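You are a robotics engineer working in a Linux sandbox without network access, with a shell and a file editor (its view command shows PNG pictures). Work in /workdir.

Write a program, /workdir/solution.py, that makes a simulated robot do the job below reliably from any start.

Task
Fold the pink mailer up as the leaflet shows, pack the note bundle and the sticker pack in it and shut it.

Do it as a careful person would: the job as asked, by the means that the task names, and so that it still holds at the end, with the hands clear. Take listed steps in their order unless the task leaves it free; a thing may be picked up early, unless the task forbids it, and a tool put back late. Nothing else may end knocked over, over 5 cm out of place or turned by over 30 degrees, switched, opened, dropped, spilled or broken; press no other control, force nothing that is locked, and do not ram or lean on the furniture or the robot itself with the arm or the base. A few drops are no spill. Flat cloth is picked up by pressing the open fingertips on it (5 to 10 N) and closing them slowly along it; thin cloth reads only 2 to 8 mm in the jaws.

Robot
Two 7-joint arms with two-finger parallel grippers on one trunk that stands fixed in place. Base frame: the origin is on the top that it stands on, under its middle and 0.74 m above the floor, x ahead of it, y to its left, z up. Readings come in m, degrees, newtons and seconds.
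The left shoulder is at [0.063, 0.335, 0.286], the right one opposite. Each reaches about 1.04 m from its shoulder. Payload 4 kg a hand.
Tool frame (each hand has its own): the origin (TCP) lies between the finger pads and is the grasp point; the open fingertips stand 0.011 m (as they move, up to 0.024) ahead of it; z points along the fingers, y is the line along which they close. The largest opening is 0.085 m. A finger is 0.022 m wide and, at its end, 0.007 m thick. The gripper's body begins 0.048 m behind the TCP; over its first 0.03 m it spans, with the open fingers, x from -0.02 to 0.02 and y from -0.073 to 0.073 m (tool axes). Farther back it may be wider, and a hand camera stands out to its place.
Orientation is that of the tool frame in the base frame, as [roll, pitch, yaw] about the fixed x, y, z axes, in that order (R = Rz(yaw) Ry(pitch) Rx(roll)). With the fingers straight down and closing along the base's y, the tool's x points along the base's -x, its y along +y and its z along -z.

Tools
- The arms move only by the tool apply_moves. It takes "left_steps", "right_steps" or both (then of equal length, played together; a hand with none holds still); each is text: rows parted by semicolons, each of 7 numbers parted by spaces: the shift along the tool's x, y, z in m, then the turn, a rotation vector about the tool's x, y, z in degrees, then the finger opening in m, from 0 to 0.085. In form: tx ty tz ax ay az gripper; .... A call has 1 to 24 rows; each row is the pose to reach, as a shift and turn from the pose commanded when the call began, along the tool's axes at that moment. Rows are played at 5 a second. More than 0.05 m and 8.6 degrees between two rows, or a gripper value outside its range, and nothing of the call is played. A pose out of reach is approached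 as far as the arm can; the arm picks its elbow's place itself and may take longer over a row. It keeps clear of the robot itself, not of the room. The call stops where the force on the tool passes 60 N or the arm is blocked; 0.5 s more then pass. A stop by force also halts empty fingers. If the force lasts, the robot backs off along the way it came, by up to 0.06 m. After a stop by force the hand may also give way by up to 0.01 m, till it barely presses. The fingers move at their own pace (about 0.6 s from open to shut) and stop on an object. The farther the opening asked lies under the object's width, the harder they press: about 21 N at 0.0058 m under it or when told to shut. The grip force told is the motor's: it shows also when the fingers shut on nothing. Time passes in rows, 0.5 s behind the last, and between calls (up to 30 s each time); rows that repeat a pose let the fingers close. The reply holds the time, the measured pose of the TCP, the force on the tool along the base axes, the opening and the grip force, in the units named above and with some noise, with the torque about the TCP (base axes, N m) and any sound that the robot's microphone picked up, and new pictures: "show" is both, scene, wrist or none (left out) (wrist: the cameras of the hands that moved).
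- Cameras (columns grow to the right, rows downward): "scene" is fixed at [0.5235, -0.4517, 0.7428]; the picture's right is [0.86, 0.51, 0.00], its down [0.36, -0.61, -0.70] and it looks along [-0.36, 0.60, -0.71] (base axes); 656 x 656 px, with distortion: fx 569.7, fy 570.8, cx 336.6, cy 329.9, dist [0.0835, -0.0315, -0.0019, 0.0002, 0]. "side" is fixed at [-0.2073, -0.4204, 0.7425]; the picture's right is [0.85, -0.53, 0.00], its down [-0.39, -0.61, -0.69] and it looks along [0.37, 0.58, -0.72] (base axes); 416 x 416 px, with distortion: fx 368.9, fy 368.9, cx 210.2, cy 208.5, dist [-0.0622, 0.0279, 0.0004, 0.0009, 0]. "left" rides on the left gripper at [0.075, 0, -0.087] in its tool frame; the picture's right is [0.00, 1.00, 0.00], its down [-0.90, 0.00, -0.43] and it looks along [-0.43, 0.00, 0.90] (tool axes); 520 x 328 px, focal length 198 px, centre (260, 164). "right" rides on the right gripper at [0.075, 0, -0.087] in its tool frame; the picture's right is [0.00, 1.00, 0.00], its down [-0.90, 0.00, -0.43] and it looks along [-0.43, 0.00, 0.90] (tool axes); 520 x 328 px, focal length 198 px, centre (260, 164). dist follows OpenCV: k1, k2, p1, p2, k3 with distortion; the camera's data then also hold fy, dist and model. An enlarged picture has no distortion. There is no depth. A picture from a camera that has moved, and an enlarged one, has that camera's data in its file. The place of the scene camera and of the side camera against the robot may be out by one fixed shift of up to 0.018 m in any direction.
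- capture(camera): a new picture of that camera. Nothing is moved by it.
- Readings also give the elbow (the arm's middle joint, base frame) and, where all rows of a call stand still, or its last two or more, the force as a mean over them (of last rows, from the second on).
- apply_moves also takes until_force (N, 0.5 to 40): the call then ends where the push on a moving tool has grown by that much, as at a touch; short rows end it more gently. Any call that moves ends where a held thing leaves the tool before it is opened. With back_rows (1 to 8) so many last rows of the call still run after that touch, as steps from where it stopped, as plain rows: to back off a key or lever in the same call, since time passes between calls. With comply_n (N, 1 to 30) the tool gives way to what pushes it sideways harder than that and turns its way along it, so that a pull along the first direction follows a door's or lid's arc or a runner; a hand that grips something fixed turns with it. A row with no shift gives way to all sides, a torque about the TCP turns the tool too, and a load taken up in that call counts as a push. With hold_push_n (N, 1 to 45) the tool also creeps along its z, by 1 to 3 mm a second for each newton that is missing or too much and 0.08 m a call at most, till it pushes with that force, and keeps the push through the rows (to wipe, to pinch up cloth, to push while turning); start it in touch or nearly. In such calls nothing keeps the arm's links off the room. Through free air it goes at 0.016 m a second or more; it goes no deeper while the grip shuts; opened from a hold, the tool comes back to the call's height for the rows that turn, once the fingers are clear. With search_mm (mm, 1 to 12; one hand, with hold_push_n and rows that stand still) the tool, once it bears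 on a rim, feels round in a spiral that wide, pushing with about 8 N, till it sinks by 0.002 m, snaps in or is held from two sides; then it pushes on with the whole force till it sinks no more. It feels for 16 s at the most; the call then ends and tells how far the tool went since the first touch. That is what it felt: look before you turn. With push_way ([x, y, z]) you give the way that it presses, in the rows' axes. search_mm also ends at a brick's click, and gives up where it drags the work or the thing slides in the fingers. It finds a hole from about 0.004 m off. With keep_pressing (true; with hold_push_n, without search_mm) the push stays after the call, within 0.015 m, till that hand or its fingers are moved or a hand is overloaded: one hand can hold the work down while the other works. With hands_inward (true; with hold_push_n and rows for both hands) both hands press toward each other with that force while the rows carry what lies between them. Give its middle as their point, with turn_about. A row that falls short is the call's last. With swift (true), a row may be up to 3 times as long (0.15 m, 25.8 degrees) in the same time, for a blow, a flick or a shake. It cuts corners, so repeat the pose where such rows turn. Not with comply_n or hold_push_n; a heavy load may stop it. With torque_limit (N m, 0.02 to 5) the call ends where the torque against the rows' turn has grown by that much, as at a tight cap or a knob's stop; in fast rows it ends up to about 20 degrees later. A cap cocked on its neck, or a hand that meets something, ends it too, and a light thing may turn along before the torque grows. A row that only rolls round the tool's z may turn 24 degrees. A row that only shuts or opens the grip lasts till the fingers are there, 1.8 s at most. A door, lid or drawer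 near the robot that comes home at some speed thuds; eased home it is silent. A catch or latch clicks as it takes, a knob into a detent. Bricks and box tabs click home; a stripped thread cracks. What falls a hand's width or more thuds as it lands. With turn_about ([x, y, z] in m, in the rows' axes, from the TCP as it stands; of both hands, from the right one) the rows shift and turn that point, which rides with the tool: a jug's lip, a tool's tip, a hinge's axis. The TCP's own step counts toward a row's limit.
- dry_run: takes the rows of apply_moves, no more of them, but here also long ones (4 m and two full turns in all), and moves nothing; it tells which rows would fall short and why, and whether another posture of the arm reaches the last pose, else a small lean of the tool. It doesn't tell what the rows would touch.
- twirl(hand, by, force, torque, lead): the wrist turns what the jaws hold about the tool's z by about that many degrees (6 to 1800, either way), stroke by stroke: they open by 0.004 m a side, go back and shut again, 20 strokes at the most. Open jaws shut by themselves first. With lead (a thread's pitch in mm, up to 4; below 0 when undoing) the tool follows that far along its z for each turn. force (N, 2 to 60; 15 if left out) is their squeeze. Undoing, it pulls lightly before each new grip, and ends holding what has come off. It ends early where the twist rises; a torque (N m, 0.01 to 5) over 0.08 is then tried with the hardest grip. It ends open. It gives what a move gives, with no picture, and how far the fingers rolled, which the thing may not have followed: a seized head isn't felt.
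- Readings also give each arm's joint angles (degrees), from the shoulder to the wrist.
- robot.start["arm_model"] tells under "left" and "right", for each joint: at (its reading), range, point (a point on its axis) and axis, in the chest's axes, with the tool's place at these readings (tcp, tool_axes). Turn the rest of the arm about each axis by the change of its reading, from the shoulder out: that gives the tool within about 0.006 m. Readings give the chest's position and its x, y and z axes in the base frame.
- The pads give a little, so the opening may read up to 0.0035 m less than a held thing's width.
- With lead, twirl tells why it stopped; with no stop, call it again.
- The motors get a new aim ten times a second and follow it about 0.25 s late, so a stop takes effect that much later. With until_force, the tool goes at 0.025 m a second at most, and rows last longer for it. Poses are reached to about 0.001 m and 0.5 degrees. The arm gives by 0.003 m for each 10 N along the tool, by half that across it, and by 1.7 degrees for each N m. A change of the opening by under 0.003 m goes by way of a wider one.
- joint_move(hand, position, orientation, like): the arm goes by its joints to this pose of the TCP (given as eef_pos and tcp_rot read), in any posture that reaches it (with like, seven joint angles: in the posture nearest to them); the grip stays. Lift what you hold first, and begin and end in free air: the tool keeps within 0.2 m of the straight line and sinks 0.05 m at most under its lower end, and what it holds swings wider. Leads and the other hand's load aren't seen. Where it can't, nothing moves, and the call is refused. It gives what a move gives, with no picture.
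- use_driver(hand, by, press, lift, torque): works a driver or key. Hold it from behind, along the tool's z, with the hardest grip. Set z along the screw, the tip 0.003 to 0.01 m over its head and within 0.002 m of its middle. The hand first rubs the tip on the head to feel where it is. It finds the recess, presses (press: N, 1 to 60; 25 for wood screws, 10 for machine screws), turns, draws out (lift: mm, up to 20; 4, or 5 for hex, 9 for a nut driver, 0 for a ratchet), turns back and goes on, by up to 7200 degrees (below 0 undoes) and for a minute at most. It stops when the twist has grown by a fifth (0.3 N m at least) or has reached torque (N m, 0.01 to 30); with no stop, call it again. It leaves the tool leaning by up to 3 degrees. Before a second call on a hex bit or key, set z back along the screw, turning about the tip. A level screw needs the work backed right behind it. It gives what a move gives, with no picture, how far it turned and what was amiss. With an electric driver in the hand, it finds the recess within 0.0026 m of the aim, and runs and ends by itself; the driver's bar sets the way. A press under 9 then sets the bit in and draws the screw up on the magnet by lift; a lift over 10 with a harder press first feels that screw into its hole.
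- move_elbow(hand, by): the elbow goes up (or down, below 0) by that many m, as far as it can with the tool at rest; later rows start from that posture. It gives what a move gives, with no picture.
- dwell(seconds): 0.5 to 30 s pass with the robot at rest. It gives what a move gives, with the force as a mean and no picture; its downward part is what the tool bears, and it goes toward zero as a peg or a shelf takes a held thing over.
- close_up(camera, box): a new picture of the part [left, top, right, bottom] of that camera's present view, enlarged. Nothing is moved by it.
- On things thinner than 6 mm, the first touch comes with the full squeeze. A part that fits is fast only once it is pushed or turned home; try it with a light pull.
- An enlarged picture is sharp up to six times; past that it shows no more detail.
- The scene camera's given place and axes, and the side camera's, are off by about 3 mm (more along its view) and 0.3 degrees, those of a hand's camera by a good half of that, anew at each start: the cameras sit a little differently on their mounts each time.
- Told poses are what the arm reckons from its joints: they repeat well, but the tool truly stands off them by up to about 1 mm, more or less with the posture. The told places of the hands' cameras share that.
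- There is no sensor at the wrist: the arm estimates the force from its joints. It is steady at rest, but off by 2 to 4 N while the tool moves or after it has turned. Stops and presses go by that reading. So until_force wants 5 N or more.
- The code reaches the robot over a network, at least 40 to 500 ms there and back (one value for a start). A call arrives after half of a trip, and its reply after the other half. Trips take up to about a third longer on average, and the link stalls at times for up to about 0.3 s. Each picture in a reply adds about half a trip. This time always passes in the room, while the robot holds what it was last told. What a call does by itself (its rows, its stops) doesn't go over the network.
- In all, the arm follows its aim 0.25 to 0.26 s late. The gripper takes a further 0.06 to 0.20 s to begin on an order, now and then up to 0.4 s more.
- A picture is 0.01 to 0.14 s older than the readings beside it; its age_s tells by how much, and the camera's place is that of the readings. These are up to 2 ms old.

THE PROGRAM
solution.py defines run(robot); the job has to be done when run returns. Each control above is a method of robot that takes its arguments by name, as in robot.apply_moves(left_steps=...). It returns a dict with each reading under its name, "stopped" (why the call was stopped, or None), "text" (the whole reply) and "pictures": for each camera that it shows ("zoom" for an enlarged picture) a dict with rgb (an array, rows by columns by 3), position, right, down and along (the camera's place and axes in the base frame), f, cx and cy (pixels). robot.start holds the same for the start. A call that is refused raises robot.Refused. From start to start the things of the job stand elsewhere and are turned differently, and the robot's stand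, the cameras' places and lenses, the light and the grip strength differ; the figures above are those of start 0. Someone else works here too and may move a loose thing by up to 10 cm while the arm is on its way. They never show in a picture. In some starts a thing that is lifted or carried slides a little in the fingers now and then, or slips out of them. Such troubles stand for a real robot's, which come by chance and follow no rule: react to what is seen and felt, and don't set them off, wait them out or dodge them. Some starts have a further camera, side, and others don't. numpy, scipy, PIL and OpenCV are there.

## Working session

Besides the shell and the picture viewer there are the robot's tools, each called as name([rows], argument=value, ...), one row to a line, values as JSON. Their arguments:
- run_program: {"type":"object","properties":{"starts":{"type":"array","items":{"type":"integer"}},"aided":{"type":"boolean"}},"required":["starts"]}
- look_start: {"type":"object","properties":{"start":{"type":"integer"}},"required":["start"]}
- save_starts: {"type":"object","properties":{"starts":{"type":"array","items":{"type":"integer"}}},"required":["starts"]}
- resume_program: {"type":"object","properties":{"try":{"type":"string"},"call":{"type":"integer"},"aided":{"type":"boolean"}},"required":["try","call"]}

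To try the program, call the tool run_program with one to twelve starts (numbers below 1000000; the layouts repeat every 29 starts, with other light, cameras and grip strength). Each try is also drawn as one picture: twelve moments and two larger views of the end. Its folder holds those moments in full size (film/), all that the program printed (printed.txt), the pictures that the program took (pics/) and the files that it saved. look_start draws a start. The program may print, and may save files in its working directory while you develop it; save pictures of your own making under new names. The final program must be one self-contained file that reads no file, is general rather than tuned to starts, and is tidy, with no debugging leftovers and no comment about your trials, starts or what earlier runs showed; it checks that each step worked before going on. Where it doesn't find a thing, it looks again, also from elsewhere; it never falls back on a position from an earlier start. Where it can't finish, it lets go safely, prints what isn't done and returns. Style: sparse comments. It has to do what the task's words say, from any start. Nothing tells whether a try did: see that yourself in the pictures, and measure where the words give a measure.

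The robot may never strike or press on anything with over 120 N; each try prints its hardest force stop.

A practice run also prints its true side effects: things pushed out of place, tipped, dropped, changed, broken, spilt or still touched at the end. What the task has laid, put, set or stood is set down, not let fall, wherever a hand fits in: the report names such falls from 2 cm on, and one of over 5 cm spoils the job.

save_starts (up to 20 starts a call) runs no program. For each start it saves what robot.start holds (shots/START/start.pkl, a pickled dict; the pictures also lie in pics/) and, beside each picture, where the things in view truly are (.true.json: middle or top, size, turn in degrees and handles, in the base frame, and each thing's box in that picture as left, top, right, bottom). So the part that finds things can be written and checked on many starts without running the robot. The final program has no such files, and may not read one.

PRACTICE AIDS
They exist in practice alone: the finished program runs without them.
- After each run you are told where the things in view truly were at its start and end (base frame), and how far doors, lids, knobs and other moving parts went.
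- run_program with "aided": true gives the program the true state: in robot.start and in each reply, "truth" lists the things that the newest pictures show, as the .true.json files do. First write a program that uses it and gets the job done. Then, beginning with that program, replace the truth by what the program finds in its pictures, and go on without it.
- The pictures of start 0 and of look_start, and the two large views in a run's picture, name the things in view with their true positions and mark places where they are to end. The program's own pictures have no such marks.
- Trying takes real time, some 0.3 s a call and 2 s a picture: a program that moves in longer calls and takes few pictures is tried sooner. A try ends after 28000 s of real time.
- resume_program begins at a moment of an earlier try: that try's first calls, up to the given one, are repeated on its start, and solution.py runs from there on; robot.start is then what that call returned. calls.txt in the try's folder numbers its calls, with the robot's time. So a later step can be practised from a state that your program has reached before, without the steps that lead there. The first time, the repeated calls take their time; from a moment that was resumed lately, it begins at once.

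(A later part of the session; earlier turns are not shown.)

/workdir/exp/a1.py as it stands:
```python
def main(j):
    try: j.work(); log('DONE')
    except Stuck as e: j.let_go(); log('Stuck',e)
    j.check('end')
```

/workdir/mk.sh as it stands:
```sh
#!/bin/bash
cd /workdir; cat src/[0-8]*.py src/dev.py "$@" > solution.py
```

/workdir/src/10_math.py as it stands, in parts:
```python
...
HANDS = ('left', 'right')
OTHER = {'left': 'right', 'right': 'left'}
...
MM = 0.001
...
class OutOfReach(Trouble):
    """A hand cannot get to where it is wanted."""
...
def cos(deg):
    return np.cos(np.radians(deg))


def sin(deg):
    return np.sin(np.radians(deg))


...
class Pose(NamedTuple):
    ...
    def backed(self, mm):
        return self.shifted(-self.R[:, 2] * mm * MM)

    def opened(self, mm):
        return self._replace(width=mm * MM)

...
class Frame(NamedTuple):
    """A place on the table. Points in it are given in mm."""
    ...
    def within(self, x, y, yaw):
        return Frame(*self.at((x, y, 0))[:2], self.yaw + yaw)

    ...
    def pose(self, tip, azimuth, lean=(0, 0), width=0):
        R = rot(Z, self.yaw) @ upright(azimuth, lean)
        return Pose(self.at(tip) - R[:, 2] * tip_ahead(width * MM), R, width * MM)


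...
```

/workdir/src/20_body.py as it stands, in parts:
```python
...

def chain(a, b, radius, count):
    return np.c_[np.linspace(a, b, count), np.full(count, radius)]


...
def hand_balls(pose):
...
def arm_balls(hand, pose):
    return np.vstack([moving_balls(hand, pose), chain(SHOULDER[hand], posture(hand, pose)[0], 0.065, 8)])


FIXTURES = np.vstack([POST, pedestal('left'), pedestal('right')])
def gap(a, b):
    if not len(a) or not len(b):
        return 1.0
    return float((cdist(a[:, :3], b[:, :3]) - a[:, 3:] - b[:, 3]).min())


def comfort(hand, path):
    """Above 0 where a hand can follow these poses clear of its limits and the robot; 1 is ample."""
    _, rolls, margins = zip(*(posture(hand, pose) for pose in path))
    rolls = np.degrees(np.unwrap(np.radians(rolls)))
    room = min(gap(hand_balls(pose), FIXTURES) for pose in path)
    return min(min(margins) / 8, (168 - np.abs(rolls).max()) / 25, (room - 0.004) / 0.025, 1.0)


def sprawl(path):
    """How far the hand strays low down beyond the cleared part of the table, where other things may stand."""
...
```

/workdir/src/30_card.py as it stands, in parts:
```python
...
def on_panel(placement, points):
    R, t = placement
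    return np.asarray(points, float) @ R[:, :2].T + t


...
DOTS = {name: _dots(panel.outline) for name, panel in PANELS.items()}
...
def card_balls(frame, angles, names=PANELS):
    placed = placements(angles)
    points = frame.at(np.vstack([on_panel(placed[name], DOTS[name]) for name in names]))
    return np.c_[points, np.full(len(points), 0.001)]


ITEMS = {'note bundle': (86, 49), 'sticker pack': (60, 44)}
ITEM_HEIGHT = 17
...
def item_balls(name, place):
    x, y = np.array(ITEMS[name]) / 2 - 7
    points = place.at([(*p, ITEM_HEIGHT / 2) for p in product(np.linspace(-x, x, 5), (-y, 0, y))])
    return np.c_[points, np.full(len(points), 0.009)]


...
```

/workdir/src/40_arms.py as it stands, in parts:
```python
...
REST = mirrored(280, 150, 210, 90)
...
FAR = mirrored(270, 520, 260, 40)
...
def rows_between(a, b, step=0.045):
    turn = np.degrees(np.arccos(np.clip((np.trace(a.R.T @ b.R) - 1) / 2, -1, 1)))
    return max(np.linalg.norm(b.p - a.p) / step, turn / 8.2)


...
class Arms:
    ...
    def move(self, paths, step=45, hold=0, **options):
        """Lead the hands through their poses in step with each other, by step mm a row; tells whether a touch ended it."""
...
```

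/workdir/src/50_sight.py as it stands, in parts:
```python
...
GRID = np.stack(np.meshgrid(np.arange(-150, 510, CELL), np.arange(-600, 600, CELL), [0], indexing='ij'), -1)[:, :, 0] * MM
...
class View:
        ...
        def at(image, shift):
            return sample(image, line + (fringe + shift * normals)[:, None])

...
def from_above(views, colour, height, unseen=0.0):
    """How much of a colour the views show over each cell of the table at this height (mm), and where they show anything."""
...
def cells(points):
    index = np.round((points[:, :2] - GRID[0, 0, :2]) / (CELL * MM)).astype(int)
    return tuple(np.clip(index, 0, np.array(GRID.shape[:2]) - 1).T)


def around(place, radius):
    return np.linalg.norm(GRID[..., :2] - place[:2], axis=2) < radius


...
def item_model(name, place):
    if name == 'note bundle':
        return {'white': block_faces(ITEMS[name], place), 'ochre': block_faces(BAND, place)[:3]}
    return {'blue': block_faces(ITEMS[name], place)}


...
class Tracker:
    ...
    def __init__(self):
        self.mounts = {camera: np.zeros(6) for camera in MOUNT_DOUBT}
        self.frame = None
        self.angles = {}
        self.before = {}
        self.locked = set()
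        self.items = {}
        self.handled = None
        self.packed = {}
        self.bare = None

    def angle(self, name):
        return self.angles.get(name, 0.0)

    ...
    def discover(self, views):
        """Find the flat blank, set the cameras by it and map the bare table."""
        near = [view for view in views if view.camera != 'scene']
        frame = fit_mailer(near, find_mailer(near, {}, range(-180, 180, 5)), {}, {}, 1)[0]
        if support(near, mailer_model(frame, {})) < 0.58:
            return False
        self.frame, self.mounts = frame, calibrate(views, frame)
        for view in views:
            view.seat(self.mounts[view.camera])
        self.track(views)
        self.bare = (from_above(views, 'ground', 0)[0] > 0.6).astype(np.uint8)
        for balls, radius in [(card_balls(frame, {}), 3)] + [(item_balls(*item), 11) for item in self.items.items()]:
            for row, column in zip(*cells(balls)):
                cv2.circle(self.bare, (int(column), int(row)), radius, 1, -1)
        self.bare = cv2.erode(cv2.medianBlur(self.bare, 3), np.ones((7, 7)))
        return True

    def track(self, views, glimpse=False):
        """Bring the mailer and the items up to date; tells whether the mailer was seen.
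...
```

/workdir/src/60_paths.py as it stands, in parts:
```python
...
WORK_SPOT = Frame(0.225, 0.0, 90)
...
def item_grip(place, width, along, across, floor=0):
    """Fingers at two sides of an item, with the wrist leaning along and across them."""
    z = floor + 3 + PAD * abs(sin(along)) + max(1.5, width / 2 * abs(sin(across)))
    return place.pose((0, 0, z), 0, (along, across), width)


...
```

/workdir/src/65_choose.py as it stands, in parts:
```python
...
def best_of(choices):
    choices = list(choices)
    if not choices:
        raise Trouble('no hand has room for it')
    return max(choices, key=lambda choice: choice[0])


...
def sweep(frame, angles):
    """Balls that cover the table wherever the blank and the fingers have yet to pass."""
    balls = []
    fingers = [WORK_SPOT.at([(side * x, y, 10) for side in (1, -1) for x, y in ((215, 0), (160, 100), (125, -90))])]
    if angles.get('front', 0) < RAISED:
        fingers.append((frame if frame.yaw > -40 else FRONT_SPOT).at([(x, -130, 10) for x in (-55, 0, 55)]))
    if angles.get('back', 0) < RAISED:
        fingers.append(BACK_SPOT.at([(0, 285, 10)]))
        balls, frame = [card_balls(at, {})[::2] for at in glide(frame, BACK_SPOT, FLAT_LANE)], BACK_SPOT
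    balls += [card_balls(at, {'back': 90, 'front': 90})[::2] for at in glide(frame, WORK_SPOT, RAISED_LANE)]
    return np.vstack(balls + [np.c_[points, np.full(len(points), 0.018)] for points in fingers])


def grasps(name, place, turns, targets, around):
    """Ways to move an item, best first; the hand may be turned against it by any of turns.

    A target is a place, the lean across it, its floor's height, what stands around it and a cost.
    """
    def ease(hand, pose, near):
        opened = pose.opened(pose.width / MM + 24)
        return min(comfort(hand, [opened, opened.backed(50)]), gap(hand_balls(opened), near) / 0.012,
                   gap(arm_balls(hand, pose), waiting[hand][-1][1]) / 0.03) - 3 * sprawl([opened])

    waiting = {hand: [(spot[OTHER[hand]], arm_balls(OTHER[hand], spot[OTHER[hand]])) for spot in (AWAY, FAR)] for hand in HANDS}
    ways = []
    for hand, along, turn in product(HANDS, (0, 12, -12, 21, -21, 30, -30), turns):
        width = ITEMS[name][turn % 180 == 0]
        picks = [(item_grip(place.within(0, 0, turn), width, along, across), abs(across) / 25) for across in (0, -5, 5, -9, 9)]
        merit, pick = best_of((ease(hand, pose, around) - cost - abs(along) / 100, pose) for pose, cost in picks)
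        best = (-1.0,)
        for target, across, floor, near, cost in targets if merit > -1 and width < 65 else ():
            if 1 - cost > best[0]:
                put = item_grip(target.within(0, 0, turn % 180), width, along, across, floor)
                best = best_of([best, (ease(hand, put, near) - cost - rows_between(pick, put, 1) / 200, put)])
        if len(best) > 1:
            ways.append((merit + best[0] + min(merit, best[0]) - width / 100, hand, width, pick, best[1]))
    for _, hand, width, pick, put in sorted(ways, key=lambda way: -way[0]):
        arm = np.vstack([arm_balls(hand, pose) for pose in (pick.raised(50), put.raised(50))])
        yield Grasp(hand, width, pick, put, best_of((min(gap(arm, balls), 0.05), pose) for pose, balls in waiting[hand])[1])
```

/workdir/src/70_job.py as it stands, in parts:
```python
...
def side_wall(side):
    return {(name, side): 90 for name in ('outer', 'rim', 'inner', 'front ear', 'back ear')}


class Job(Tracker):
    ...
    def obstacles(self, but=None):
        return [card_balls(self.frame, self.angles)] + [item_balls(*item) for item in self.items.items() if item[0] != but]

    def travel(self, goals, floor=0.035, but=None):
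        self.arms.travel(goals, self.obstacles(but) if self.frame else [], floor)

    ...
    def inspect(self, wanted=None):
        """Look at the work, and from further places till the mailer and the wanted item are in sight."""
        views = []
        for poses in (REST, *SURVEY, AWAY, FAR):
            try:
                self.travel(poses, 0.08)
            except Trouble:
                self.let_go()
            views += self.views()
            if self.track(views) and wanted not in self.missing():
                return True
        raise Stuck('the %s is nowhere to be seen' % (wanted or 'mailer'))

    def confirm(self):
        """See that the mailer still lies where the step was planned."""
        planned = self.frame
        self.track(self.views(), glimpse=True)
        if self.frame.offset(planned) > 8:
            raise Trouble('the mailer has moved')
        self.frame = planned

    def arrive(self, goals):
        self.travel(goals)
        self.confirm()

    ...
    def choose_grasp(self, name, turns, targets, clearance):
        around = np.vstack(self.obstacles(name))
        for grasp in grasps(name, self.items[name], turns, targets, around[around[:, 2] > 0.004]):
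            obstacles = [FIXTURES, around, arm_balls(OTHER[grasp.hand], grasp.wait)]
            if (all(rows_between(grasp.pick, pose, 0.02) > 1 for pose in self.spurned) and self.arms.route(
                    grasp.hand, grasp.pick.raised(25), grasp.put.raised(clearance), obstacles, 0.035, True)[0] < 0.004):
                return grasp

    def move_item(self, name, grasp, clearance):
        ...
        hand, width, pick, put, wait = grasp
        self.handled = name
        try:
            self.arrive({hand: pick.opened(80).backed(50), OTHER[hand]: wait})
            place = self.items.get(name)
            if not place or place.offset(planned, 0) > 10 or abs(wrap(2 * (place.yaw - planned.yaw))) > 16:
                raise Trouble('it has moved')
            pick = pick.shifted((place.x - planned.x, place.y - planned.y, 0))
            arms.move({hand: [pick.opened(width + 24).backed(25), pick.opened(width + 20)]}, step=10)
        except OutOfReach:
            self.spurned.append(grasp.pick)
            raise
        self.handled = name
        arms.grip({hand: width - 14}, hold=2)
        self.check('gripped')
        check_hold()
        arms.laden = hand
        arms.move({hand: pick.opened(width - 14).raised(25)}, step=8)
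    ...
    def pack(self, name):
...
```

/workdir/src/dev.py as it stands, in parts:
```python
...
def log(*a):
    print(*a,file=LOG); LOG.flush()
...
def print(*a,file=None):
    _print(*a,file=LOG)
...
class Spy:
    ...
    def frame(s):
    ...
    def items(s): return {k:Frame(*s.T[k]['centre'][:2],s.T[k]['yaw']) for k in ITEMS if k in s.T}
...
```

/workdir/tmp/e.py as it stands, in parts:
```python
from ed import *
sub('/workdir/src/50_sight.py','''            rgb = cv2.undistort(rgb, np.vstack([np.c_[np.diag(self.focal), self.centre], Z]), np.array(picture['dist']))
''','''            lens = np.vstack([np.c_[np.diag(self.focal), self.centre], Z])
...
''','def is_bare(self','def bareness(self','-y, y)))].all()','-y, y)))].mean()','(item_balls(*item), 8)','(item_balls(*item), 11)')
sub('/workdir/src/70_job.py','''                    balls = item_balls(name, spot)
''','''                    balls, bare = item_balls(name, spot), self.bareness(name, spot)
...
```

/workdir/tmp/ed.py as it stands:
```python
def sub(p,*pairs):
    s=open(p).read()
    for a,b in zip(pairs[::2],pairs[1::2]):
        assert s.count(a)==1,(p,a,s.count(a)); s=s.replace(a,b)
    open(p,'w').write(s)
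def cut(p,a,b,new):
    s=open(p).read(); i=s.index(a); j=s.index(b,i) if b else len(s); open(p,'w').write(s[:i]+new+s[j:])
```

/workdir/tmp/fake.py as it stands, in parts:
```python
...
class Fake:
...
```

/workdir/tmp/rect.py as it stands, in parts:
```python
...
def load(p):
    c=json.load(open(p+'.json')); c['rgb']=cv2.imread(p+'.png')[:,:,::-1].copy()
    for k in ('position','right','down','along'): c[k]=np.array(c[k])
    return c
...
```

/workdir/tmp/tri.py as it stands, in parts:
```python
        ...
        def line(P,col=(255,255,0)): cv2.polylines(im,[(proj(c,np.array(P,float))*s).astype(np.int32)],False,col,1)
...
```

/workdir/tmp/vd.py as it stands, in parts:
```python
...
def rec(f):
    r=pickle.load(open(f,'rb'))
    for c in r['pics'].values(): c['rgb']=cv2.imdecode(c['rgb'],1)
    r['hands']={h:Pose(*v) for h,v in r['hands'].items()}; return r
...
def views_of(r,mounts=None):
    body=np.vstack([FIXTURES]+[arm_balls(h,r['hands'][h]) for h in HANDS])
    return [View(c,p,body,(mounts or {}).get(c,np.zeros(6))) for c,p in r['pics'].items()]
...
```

```bash
cd /workdir && cp -r src src_bak_0620 && cat tmp/ed.py tmp/fake.py && python - <<'E'
exec(open('/workdir/tmp/ed.py').read())
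sub('/workdir/src/50_sight.py',
"""        self.bare = None

""","""        self.bare = None
        self.clutter = None

""",
"""        self.track(views)
        self.bare = (from_above(views, 'ground', 0)[0] > 0.6).astype(np.uint8)
        for balls, radius in [(card_balls(frame, {}), 3)] + [(item_balls(*item), 11) for item in self.items.items()]:
            for row, column in zip(*cells(balls)):
                cv2.circle(self.bare, (int(column), int(row)), radius, 1, -1)
        self.bare = cv2.erode(cv2.medianBlur(self.bare, 3), np.ones((7, 7)))
        return True
""","""        self.track(views)
        self._map_table(views)
        return True

    def _map_table(self, views):
        \"\"\"Note where the table is bare; where it is not, beyond either arm, other things may stand.\"\"\"
        bare = (from_above(views, 'ground', 0)[0] > 0.6).astype(np.uint8)
        for balls, radius in [(card_balls(self.frame, {}), 3)] + [(item_balls(*item), 11) for item in self.items.items()]:
            for row, column in zip(*cells(balls)):
                cv2.circle(bare, (int(column), int(row)), radius, 1, -1)
        bare = cv2.medianBlur(bare, 3)
        self.bare = cv2.erode(bare, np.ones((7, 7)))
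        taken = GRID[::6, ::6][cv2.dilate(bare, np.ones((7, 7)))[::6, ::6] == 0]
        self.clutter = balls_at(taken[(np.abs(taken[:, 1]) > 0.41) & (np.abs(taken[:, 0] - 0.12) < 0.18)] + Z * 0.07, 0.02)
""",
"Find the flat blank, set the cameras by it and map the bare table.","Find the flat blank, set the cameras by it and map the table.")
sub('/workdir/src/20_body.py',
"""def chain(a, b, radius, count):
    return np.c_[np.linspace(a, b, count), np.full(count, radius)]
""","""def balls_at(points, radius):
    return np.c_[points, np.full(len(points), radius)]


def chain(a, b, radius, count):
    return balls_at(np.linspace(a, b, count), radius)
""")
sub('/workdir/src/30_card.py',
"""    points = frame.at(np.vstack([on_panel(placed[name], DOTS[name]) for name in names]))
    return np.c_[points, np.full(len(points), 0.001)]
""","""    return balls_at(frame.at(np.vstack([on_panel(placed[name], DOTS[name]) for name in names])), 0.001)
""",
"""    points = place.at([(*p, ITEM_HEIGHT / 2) for p in product(np.linspace(-x, x, 5), (-y, 0, y))])
    return np.c_[points, np.full(len(points), 0.009)]
""","""    return balls_at(place.at([(*p, ITEM_HEIGHT / 2) for p in product(np.linspace(-x, x, 5), (-y, 0, y))]), 0.009)
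""")
sub('/workdir/src/65_choose.py',
"[np.c_[points, np.full(len(points), 0.018)] for points in fingers]","[balls_at(points, 0.018) for points in fingers]",
"def grasps(name, place, turns, targets, around):","def grasps(name, place, turns, targets, around, clutter):",
"""    waiting = {hand""","""    def crowding(pose):
        return sum(gap(ball[None], clutter) < 0 for ball in hand_balls(pose.opened(pose.width / MM + 24))) ** 0.5

    waiting = {hand""",
"""            ways.append((merit + best[0] + min(merit, best[0]) - width / 100, hand, width, pick, best[1]))
""","""            cost = width / 100 + 1.5 * (crowding(pick) + crowding(best[1]))
            ways.append((merit + best[0] + min(merit, best[0]) - cost, hand, width, pick, best[1]))
""")
sub('/workdir/src/70_job.py',"around[around[:, 2] > 0.004]):","around[around[:, 2] > 0.004], self.clutter):",
"self.arms.travel(goals, self.obstacles(but) if self.frame else [], floor)","self.arms.travel(goals, self.obstacles(but) + [self.clutter] if self.frame else [], floor)",
"""            arms.move({hand: [pick.opened(width + 24).backed(25), pick.opened(width + 20)]}, step=10)
""","""            if arms.move({hand: [pick.opened(width + 24).backed(25), pick.opened(width + 20)]}, step=10, until_force=10):
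                raise OutOfReach('the hand met something on its way down')
""")
E
```

```text
def sub(p,*pairs):
    s=open(p).read()
    for a,b in zip(pairs[::2],pairs[1::2]):
        assert s.count(a)==1,(p,a,s.count(a)); s=s.replace(a,b)
    open(p,'w').write(s)
def cut(p,a,b,new):
    s=open(p).read(); i=s.index(a); j=s.index(b,i) if b else len(s); open(p,'w').write(s[:i]+new+s[j:])
# kinematic stand-in for the robot, to check planning code offline
import glob,os,sys,pickle,json,time
os.chdir('/workdir/tmp')
for f in sorted(glob.glob('/workdir/src/[0-8]*.py')): exec(compile(open(f).read(),f,'exec'))
def things(n):
    T={}
    for f in glob.glob(f'/workdir/shots/{n}/pics/*.true.json'):
        for t in json.load(open(f))['things']: T[t['name']]=t
    return T
class Fake:
    class Refused(Exception): pass
    def __init__(s,n):
        s.start=pickle.load(open(f'/workdir/shots/{n}/start.pkl','rb')); s.t=0; s.pose=Arms(s).aim; s.reset()
    def reset(s): s.m=dict(margin=99,j7=0,fix=1,hands=1,sprawl=0,low=1)
    def apply_moves(s,**kw):
        rows={}
        for h in HANDS:
            if h+'_steps' in kw:
                p,R,_=s.pose[h]; A=np.array([[float(v) for v in r.split()] for r in kw[h+'_steps'].split(';')]); assert len(A)<=24
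                rows[h]=[Pose(p+R@a[:3],R@Rotation.from_rotvec(a[3:6],degrees=True).as_matrix(),a[6]) for a in A]
        for i in range(len(A)):
            for h in rows:
                assert rows_between(s.pose[h],rows[h][i],0.048)<1.04
                s.pose[h]=q=rows[h][i]; _,r,m=posture(h,q); M=s.m
                M['margin']=min(M['margin'],m); M['fix']=min(M['fix'],gap(hand_balls(q),FIXTURES)); M['sprawl']=max(M['sprawl'],sprawl([q]))
                if s.t>8: M['j7']=max(M['j7'],abs(r))
            s.m['hands']=min(s.m['hands'],gap(arm_balls('left',s.pose['left']),arm_balls('right',s.pose['right'])))
        s.t+=len(A)*0.2+0.7
        r=dict(stopped=None,text='',time_s=s.t)
        for h in HANDS:
            q=s.pose[h]; r.update({h+'_eef_pos':q.p,h+'_tcp_rot':Rotation.from_matrix(q.R).as_euler('xyz',degrees=True),h+'_width':q.width,h+'_wrist_force':[0,0,0],h+'_joint angles':[0]*6+[posture(h,q)[1]]})
        s.last=r; return r
    def dwell(s,seconds): return s.last
    def report(s,tag):
        M=s.m; o='%s t%.0f m%.0f j%.0f f%.0f h%.0f s%.0f |'%(tag,s.t,M['margin'],M['j7'],M['fix']*1e3,M['hands']*1e3,M['sprawl']*1e3); s.reset(); return o
def det(h,path):
    o=[]
    for p in path:
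        e,r,m=posture(h,p); w=p.p-WRIST*p.R[:,2]; fore=unit(w-e); o.append((np.degrees(np.arccos(fore@unit(e-SHOULDER[h]))),np.degrees(np.arccos(fore@p.R[:,2])),abs(r),gap(hand_balls(p),FIXTURES)*1e3))
    o=np.array(o); return 'bend<%.0f flex %.0f..%.0f roll<%.0f room %.0f'%(o[:,0].max(),o[:,1].min(),o[:,1].max(),o[:,2].max(),o[:,3].min())
```

```bash
cd /workdir/tmp && cat > t6.py <<'E'
exec(open('/workdir/tmp/vd.py').read())
o=[]; rng=np.random.default_rng(1)
RK={0:-408,1:-508,3:508,8:508,9:-408,10:-458,11:408,12:-508,13:408,14:-408,15:-458,16:408,17:-508,18:-408,19:-458,20:-408,21:-408,22:-508,23:-458,24:-508,25:-508,26:-408,27:-508,28:-508}
def rackgap(n,pose):
    b=hand_balls(pose.opened(pose.width/MM+22)); s=np.sign(RK[n]); d=np.c_[np.maximum(0,np.abs(b[:,0]-0.15)-0.125),np.maximum(0,abs(RK[n])*MM-s*b[:,1]),np.maximum(0,b[:,2]-0.083)]
    return (np.linalg.norm(d,axis=1)-b[:,3]).min()*1e3
ERECT={'front':90,'back':90,'lid':-31,'flap':20,**side_wall(1),**side_wall(-1)}
for run in sys.argv[2:]:
    R=[rec(f) for f in sorted(glob.glob(f'/workdir/runs/{run}/look*.pkl'))[:2]]; n=int(run.split('t')[-1])%29
    j=Job(Fake(n)); j.check=lambda *a:0; j.travel(REST,0.2); V=views_of(R[0])+views_of(R[1]); j.discover(V); print(n,len(j.clutter),end=' ')
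    pickle.dump((j.frame,j.items,j.bare,j.clutter),open(f'disc{n}.pkl','wb'))
    im=np.dstack([j.bare*255]*3).astype(np.uint8)
    for r,c in zip(*cells(j.clutter)): cv2.circle(im,(int(c),int(r)),1,(0,160,255),-1)
    for k in j.items:
        for r,c in zip(*cells(item_balls(k,j.items[k]))): cv2.circle(im,(int(c),int(r)),3,(0,0,255),-1)
    r,c=cells(np.array([[0.025,RK[n]*MM],[0.275,RK[n]*MM]])); cv2.line(im,(int(c[0]),int(r[0])),(int(c[1]),int(r[1])),(255,0,0),2)
    o.append(im[::-1,::-1])
while len(o)%4: o.append(o[0]*0)
cv2.imwrite(sys.argv[1],cv2.resize(np.vstack([np.hstack(o[i:i+4]) for i in range(0,len(o),4)]),None,fx=.7,fy=.7,interpolation=cv2.INTER_AREA))
E
ls -d ../runs/05[89]* ../runs/06[0-7]* | xargs -n1 basename | awk -F'start' '{k=$2%29; a[k]=$0} END{for(k in a) print a[k]}' | sort > runs.txt; wc -l runs.txt
(python t6.py m1.png $(head -12 runs.txt) > o1.txt 2>&1 &  python t6.py m2.png $(tail -n +13 runs.txt) > o2.txt 2>&1; wait); cat o1.txt o2.txt | tail -12; python -c "
import cv2,numpy as np; cv2.imwrite('m.png',np.vstack([cv2.imread('m1.png'),cv2.imread('m2.png')]))"
```

```text
23 runs.txt
13 158 Traceback (most recent call last):
  File "/workdir/tmp/t6.py", line 10, in <module>
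    j=Job(Fake(n)); j.check=lambda *a:0; j.travel(REST,0.2); V=views_of(R[0])+views_of(R[1]); j.discover(V); print(n,len(j.clutter),end=' ')
                                                                        ~^^^
IndexError: list index out of range
20 139 21 163 22 222 23 191 3 240 24 217 25 230 26 160 27 226 28 225 0 157 [ WARN:0@0.006] global loadsave.cpp:275 findDecoder imread_('m1.png'): can't open/read file: check file path/integrity
Traceback (most recent call last):
  File "<string>", line 2, in <module>
    import cv2,numpy as np; cv2.imwrite('m.png',np.vstack([cv2.imread('m1.png'),cv2.imread('m2.png')]))
                                                ~~~~~~~~~^^^^^^^^^^^^^^^^^^^^^^^^^^^^^^^^^^^^^^^^^^^^^
ValueError: all the input arrays must have same number of dimensions, but the array at index 0 has 2 dimension(s) and the array at index 1 has 3 dimension(s)
```

View /workdir/tmp/m.png

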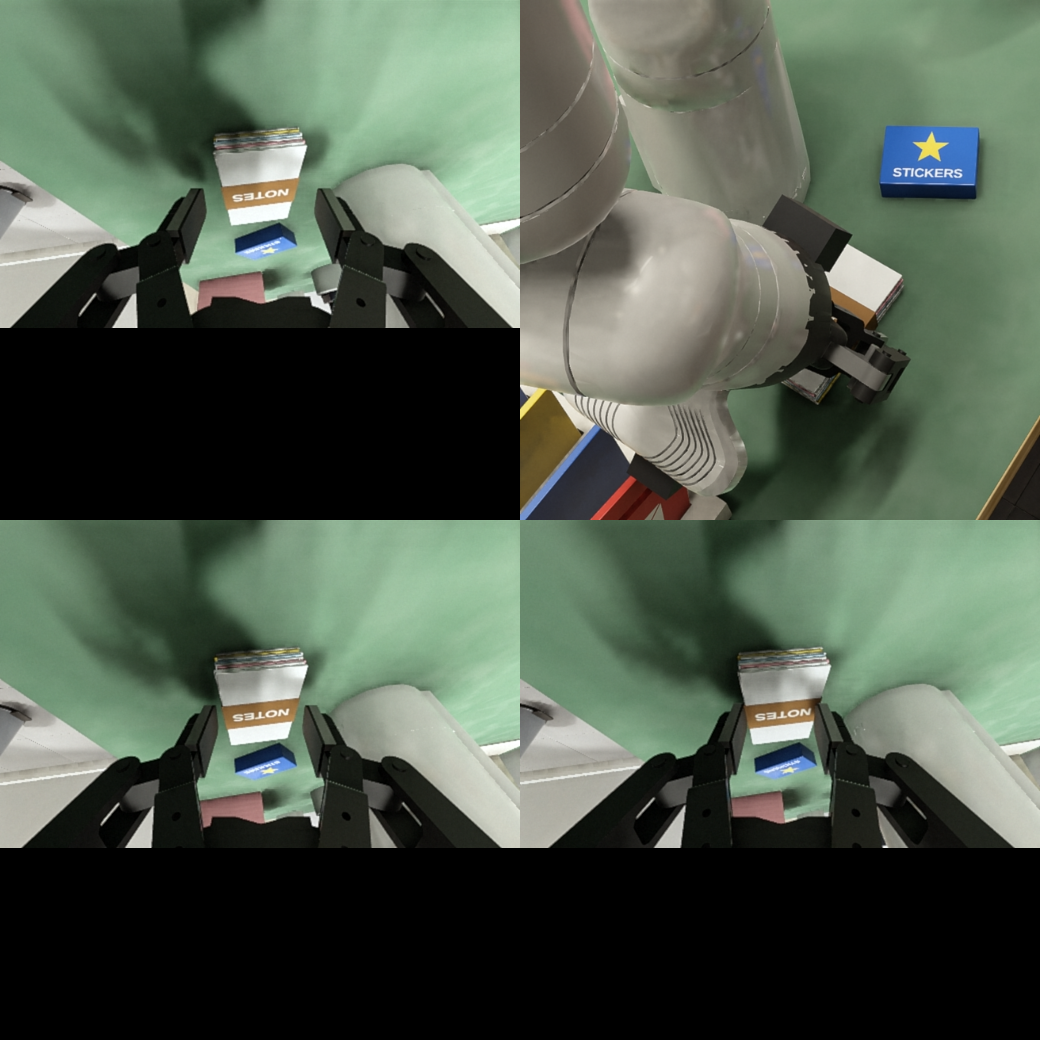

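```bash
cd /workdir/tmp && ls ../runs/05[89]*/look00[12].pkl ../runs/06[0-7]*/look00[12].pkl | xargs -n1 dirname | xargs -n1 basename | awk -F'start' '{k=$2%29; a[k]=$0} END{for(k in a) print a[k]}' | sort > runs.txt; wc -l runs.txt; python t6.py m1.png $(head -n -11 runs.txt) 2>&1 | tail -5;  python -c "
import cv2,numpy as np; cv2.imwrite('m.png',np.vstack([cv2.imread('m1.png'),cv2.imread('m2.png')]))"
```

```text
23 runs.txt
10 188 13 158 8 251 9 148 12 223 14 161 15 183 11 145 16 163 18 167 19 195 17 236 
```

View /workdir/tmp/m.png

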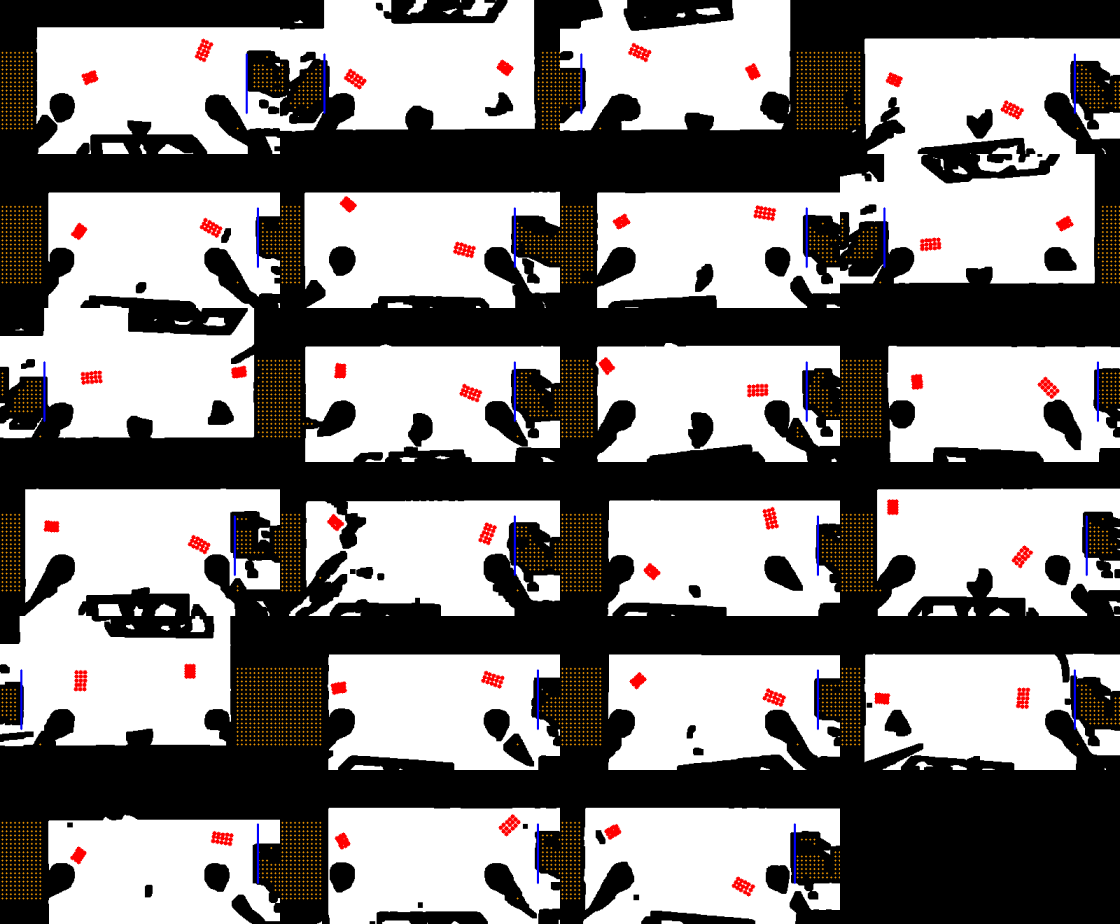

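```bash
cd /workdir/tmp && python - <<'E'
exec(open('/workdir/tmp/ed.py').read())
sub('/workdir/src/50_sight.py',
"""        taken = GRID[::6, ::6][cv2.dilate(bare, np.ones((7, 7)))[::6, ::6] == 0]
""","""        taken = GRID[::6, ::6][(self.bare.any(0) & (cv2.dilate(bare, np.ones((7, 7))) == 0))[::6, ::6]]
""")
E
(python t6.py m1.png $(head -12 runs.txt) > o1.txt 2>&1 &  python t6.py m2.png $(tail -n +13 runs.txt) > o2.txt 2>&1; wait); cat o1.txt o2.txt; echo
cat > t7.py <<'E'
src=open('t6.py').read(); exec(src[:src.index('for run in')])
for n in map(int,sys.argv[1:]):
    frame,items,bare,clutter=pickle.load(open(f'disc{n}.pkl','rb')); name='note bundle'; out=[]; rng=np.random.default_rng(n)
    j=Job(Fake(n)); j.check=lambda *a:0; j.travel(REST,0.2); j.bare=bare; j.frame=WORK_SPOT; j.angles=dict(ERECT); j.locked=set(ERECT)
    for trial in range(5):
        while True:
            p=items[name]; d=rng.uniform(0.04,0.1)*bool(trial); a=rng.uniform(0,180)*np.sign(p.y); q=Frame(p.x+d*cos(a),p.y+d*sin(a),p.yaw+rng.uniform(-15,15)*bool(trial))
            b=item_balls(name,q)
            if not trial or gap(b,FIXTURES)>0 and np.abs(b[:,1]).max()<abs(RK[n])*MM-0.02 and bare[cells(b)].mean()>0.8: break
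        if gap(b,sweep(frame,{}))<0.004: continue
        res=[]
        for cl in (clutter[:0],clutter):
            j.clutter=cl; j.items={name:q}; got=[]
            j.move_item=lambda name,g,c: got.append((g,c))
            try: j.pack(name); g,c=got[0]; res.append('%s%.0f%s'%(g.hand[0],rackgap(n,g.pick),'' if c==78 else 'P'))
            except Stuck as e: res.append('STUCK')
        out.append('(%.0f,%.0f,%.0f)'%(q.x*1e3,q.y*1e3,q.yaw)+'/'.join(dict.fromkeys(res)))
    print(n,*out,flush=True)
E
(python t7.py 0 3 8 9 10 11 12 13 14 15 16 17 > o1.txt 2>&1 &  python t7.py 18 19 20 21 22 23 24 25 26 27 28 > o2.txt 2>&1; wait); cat o1.txt o2.txt
```

```text
10 36 13 57 8 42 9 83 12 33 14 66 15 37 11 46 16 54 18 71 19 45 17 46 20 44 21 125 22 32 23 38 3 31 24 27 25 40 26 65 27 36 28 54 0 62 
0 (10,-187,61)l191 (-24,-209,73)l148 (-40,-244,62)l143 (-70,-239,46)l126
3
8
9 (38,-139,63)l180 (-17,-207,75)l147 (-51,-162,49)l195 (41,-205,50)l167 (3,-160,77)l156
10 (292,-275,157)l116 (291,-324,146)l73 (221,-314,155)l79 (209,-326,152)l68 (239,-327,167)l62
11
12 (192,-306,61)l171 (215,-352,53)l119 (267,-335,73)l120 (284,-307,62)l150 (224,-340,59)l119
13
14 (155,-271,73)l121
15 (255,-280,80)l84 (245,-321,69)l86 (294,-353,78)l82 (179,-342,90)l65 (183,-293,65)l138
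16
17 (167,-295,45)l175 (216,-334,42)l117 (196,-324,48)l142 (201,-316,35)l140 (190,-342,56)l141
18 (99,-223,71)l132 (170,-258,76)l123 (191,-298,73)l94
19 (155,-249,93)l144 (180,-285,100)l163 (171,-325,92)l130 (194,-338,98)l38
20 (155,-255,62)l130 (175,-324,49)l50 (173,-301,55)l79
21 (201,-291,159)l43 (183,-333,173)l3/l9 (263,-314,173)l24 (267,-338,164)l2 (280,-352,169)r-8
22 (266,-304,13)l134 (276,-383,28)r83 (186,-349,-0)l96 (241,-373,-0)l71 (301,-363,5)r87
23 (81,-224,151)l187 (121,-248,136)l177 (109,-226,134)l201
24 (236,-313,73)l102 (222,-382,75)l111 (325,-338,80)l149 (180,-383,70)l94 (311,-323,68)l134
25 (220,-321,58)l138 (136,-390,76)STUCK (173,-375,64)l113 (184,-356,65)l132
26 (87,-232,-3)l102 (155,-236,-9)l98 (147,-240,6)l99
27 (215,-353,81)l143 (157,-366,89)STUCK (248,-377,74)l105 (244,-446,71)l45 (171,-396,74)l83
28 (272,-386,313)l79 (313,-392,308)l84 (180,-400,314)r-9 (318,-425,316)l44 (241,-419,313)r12
```

```bash
cd /workdir/tmp && cat > t8.py <<'E'
exec(open('/workdir/tmp/vd.py').read())
name=[n for n in ITEMS if n[0]==sys.argv[1]][0]
W={h:arm_balls(OTHER[h],FAR[OTHER[h]]) for h in HANDS}
def ease(hand,pose,extra=24):
    op=pose.opened(pose.width/MM+extra); c=comfort(hand,[op,op.backed(50)])
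    return c if c<-1 else min(c,gap(arm_balls(hand,pose),W[hand])/0.03)
def best(q,shifts,alongs):
    b=-9
    for hand,al,turn,ac,sh in product(HANDS,alongs,(0,180) if name[0]=='n' else (0,90,180,270),(0,-9,9),shifts):
        b=max(b,ease(hand,item_grip(q.within(0,0,turn).within(sh,0,0),ITEMS[name][turn%180==0],al,ac)))
        if b>0: break
    return b
sym=lambda b:'.' if b>0 else 'o' if b>-0.5 else 'O' if b>-1 else 'X'
s=26 if name[0]=='n' else 14
for x in (0.2,0.18,0.16,0.14,0.11,0.08,0.04,0.0):
    row=[]
    for y in (-0.2,-0.23,-0.26,-0.29,-0.32,-0.35,-0.38,-0.41):
        a=b=''
        for yaw in (0,45,90,135):
            q=Frame(x,y,yaw)
            if gap(item_balls(name,q),FIXTURES)<0.0: a+=' '; b+=' '; continue
            v=best(q,(0,),(0,12,-12,21,-21,30,-30)); a+=sym(v); b+=sym(v if v>0 else best(q,(s,-s),(0,12,-12,21,-21,30,-30,38,-38)))
        row.append((a,b))
    print('%.2f'%x,'|'.join(r[0] for r in row),'   ','|'.join(r[1] for r in row))
E
(python t8.py n > o1.txt 2>&1 &  python t8.py s > o2.txt 2>&1; wait); cat o1.txt o2.txt; grep -l "has moved" ../runs/0[3-6]*/log.txt | wc -l; python - <<'E'
import pickle,glob,numpy as np
for R in sorted(glob.glob('/workdir/runs/0[3-6]*_start*')):
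    try: L=open(R+'/log.txt').read()
    except: continue
    if 'has moved' not in L: continue
    prev=None
    for f in sorted(glob.glob(R+'/look*.pkl')):
        r=pickle.load(open(f,'rb'))
        if 'titems' not in r: continue
        cur=dict(r['titems'],mailer=r['tframe'])
        if prev and str(r.get('tag',''))[:1]=='c':
            for k in cur:
                if k in prev and np.hypot(*(np.array(cur[k])-prev[k])[:2])>0.01: print(R[-11:],r['call'],k,np.round(prev[k],3),np.round(cur[k],3))
        prev=cur
E
```

```text
0.20 ....|....|....|....|....|....|....|....     ....|....|....|....|....|....|....|....
0.18 ....|....|....|....|....|....|....|....     ....|....|....|....|....|....|....|....
0.16 ....|....|....|  ..|  o |  o |....|....     ....|....|....|  ..|  . |  . |....|....
0.14 ....|....|  .o|    |    |    | o  |.o..     ....|....|  ..|    |    |    | .  |....
0.11 ....|....|    |    |    |    |    | o       ....|....|    |    |    |    |    | .  
0.08 ....|o   |    |    |    |    |    |         ....|.   |    |    |    |    |    |    
0.04 ....|o   |    |    |    |    |    |         ....|.   |    |    |    |    |    |    
0.00 ....|....| O  |    |    |    |    |   o     ....|....| o  |    |    |    |    |   .
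0.20 ....|....|....|....|....|....|....|....     ....|....|....|....|....|....|....|....
0.18 ....|....|....|....|....|....|....|....     ....|....|....|....|....|....|....|....
0.16 ....|....|....|....|....|....|....|....     ....|....|....|....|....|....|....|....
0.14 ....|....|....|    |    |    | .  |....     ....|....|....|    |    |    | .  |....
0.11 ....|....|    |    |    |    |    | .       ....|....|    |    |    |    |    | .  
0.08 ....|....|    |    |    |    |    |         ....|....|    |    |    |    |    |    
0.04 ....|....|    |    |    |    |    |         ....|....|    |    |    |    |    |    
0.00 ....|....| .  |    |    |    |    |....     ....|....| .  |    |    |    |    |....
11
058_start67 229 note bundle [0.204 0.033 3.   ] [  0.142   0.025 -12.   ]
058_start67 229 sticker pack [ 2.06e-01 -3.60e-02 -1.77e+02] [ 1.26e-01 -4.20e-02  1.68e+02]
058_start67 229 mailer [ 2.090e-01 -3.000e-03  9.134e+01] [ 1.3700e-01 -1.2000e-02  7.6184e+01]
058_start68 270 note bundle [0.211 0.033 1.   ] [  0.141   0.022 -13.   ]
058_start68 270 sticker pack [ 2.10e-01 -3.30e-02 -1.78e+02] [ 1.25e-01 -4.30e-02  1.68e+02]
058_start68 270 mailer [ 0.2  0.  90. ] [ 1.2300e-01 -8.0000e-03  7.6475e+01]
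066_start81 10 note bundle [  0.104  -0.181 -40.   ] [  0.08   -0.229 -39.   ]
067_start85 180 note bundle [  0.216  -0.354 -99.   ] [  0.169  -0.381 -90.   ]
```

```bash
cd /workdir/tmp && cat > t9.py <<'E'
src=open('t6.py').read(); exec(src[:src.index('for run in')])
for n,q in ((25,Frame(.136,-.39,76)),(27,Frame(.157,-.366,89))):
    frame,items,bare,clutter=pickle.load(open(f'disc{n}.pkl','rb')); name='note bundle'
    j=Job(Fake(n)); j.check=lambda *a:0; j.travel(REST,0.2); j.bare=bare; j.frame=WORK_SPOT; j.angles=dict(ERECT); j.locked=set(ERECT); j.clutter=clutter; j.items={name:q}
    W={h:arm_balls(OTHER[h],FAR[OTHER[h]]) for h in HANDS}; o=[]
    for hand,al,turn,ac in product(HANDS,(0,12,-12,21,-21,30,-30),(0,180),(0,-5,5,-9,9)):
        p=item_grip(q.within(0,0,turn),49,al,ac); op=p.opened(73); c=comfort(hand,[op,op.backed(50)]); g=gap(arm_balls(hand,p),W[hand])/0.03
        o.append((round(min(c,g)-3*sprawl([op])-abs(ac)/25-abs(al)/100,2),hand,al,turn,ac,round(c,2),round(g,2),round(3*sprawl([op]),2)))
    for r in sorted(o)[::-1][:4]: print(*r)
    r0=j.arms.route
    def rt(*a): 
        r=r0(*a); print('route',a[0],r[0]); return r
    j.arms.route=rt; j.move_item=lambda *a:print('ok')
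    try: j.pack(name)
    except Stuck as e: print(e)
E
python t9.py
```

```text
-1.23 right -30 0 -5 -0.31 17.67 0.42
-1.23 right -30 0 -9 -0.15 17.67 0.43
-1.3 right 30 180 5 -0.3 17.67 0.5
-1.32 right 30 180 9 -0.15 17.67 0.51
no hand has room to move the note bundle
-1.03 right -30 0 -9 -0.03 17.67 0.35
-1.11 right 30 180 9 -0.03 17.67 0.42
-1.18 right -30 0 -5 -0.34 17.67 0.35
-1.18 left 0 0 -9 -0.71 0.64 0.11
no hand has room to move the note bundle
```

```bash
cd /workdir/tmp && python - <<'E'
exec(open('/workdir/tmp/ed.py').read())
cut('/workdir/src/65_choose.py',"    ways = []\n","    for _, hand, width, pick, put in sorted(","""    picks, ways = [], []
    for hand, along, turn in product(HANDS, (0, 12, -12, 21, -21, 30, -30), turns):
        width = ITEMS[name][turn % 180 == 0]
        if width < 65:
            poses = [(item_grip(place.within(0, 0, turn), width, along, across), abs(across) / 25) for across in (0, -5, 5, -9, 9)]
            merit, pick = best_of((ease(hand, pose, around) - cost - crowding(pose) for pose, cost in poses))
            picks.append((merit - abs(along) / 100, hand, along, turn, width, pick))
    least = np.clip(best_of(picks)[0] - 1, -3.5, -1)
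    for merit, hand, along, turn, width, pick in picks:
        best = (-1.0,)
        for target, across, floor, near, cost in targets if merit > least else ():
            if 1 - cost > best[0]:
                put = item_grip(target.within(0, 0, turn % 180), width, along, across, floor)
                best = best_of([best, (ease(hand, put, near) - cost - rows_between(pick, put, 1) / 200, put)])
        if len(best) > 1:
            ways.append((merit + best[0] + min(merit, best[0]) - width / 100, hand, width, pick, best[1]))
""")
cut('/workdir/src/65_choose.py',"    def ease(hand, pose, near):","    waiting = {hand","""    def ease(hand, pose, near):
        opened = pose.opened(pose.width / MM + 24)
        balls = hand_balls(opened)
        room = min(comfort(hand, [opened, opened.backed(50)]), gap(balls, near) / 0.012,
                   gap(arm_balls(hand, pose), waiting[hand][-1][1]) / 0.03)
        crowding = (cdist(balls[:, :3], clutter[:, :3]) < balls[:, 3:] + clutter[:, 3]).any(1).sum() ** 0.5
        return room - 3 * sprawl([opened]) - 0.8 * crowding if room > -1 else -np.inf

""")
sub('/workdir/src/65_choose.py',"best_of((ease(hand, pose, around) - cost - crowding(pose) for pose, cost in poses))","best_of((ease(hand, pose, around) - cost, pose) for pose, cost in poses)",
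"least = np.clip(best_of(picks)[0] - 1, -3.5, -1)","least = min(best_of(picks)[0], 0) - 1")
E
python t9.py | grep -v '^-'; (python t7.py 10 12 15 17 19 20 > o1.txt 2>&1 &  python t7.py 21 22 24 25 27 28 > o2.txt 2>&1; wait); cat o1.txt o2.txt
```

```text
route right 7.717378936649766e-05
ok
route right 0
ok
10 (292,-275,157)l116 (291,-324,146)l73 (221,-314,155)l79 (209,-326,152)l68 (239,-327,167)l62
12 (192,-306,61)l171 (215,-352,53)l119 (267,-335,73)l120 (284,-307,62)l150 (224,-340,59)l119
15 (255,-280,80)l84 (245,-321,69)l86 (294,-353,78)l82 (179,-342,90)l65 (183,-293,65)l138
17 (167,-295,45)l175 (216,-334,42)l117 (196,-324,48)l142 (201,-316,35)l140 (190,-342,56)l141
19 (155,-249,93)l144 (180,-285,100)l163 (171,-325,92)l130 (194,-338,98)l38
20 (155,-255,62)l130 (175,-324,49)l50 (173,-301,55)l79
21 (201,-291,159)l43 (183,-333,173)l3/l10 (263,-314,173)l24 (267,-338,164)l2 (280,-352,169)r-8
22 (266,-304,13)l134 (276,-383,28)r83 (186,-349,-0)l96 (241,-373,-0)l71 (301,-363,5)r87
24 (236,-313,73)l102 (222,-382,75)l111 (325,-338,80)l149 (180,-383,70)l94 (311,-323,68)l134
25 (220,-321,58)l138 (136,-390,76)r7 (173,-375,64)l113 (184,-356,65)l132
27 (215,-353,81)l143 (157,-366,89)r27 (248,-377,74)l105 (244,-446,71)l45 (171,-396,74)l83
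28 (272,-386,313)l79 (313,-392,308)l84 (180,-400,314)r-9 (318,-425,316)l44 (241,-419,313)r12
```

```bash
cd /workdir && ./mk.sh exp/a1.py && python -c "import solution" && cat tmp/sum.sh
```

```text
#!/bin/bash
# one line of steps per try, plus troubles
for R in /workdir/runs/$1*; do echo "## $(basename $R): $(grep '^==' $R/log.txt | sed -E 's/ t[0-9]+$//; s/== //; s/ the / /g; s/([a-z]{1,3})[a-z]*/\1/g' | awk '{printf "%s%s ",$1,toupper(substr($2,1,1))}') latches $(grep -c ' latch ' $R/log.txt)"; grep -E 'While|Stuck|DONE|Trace|Error|UNSEEN|LOST|thud|tilt' $R/log.txt | sed -E 's/\[ +/[/g; s/  +/ /g' | cut -c1-${W:-170} | uniq | head -${N:-8}; done
```

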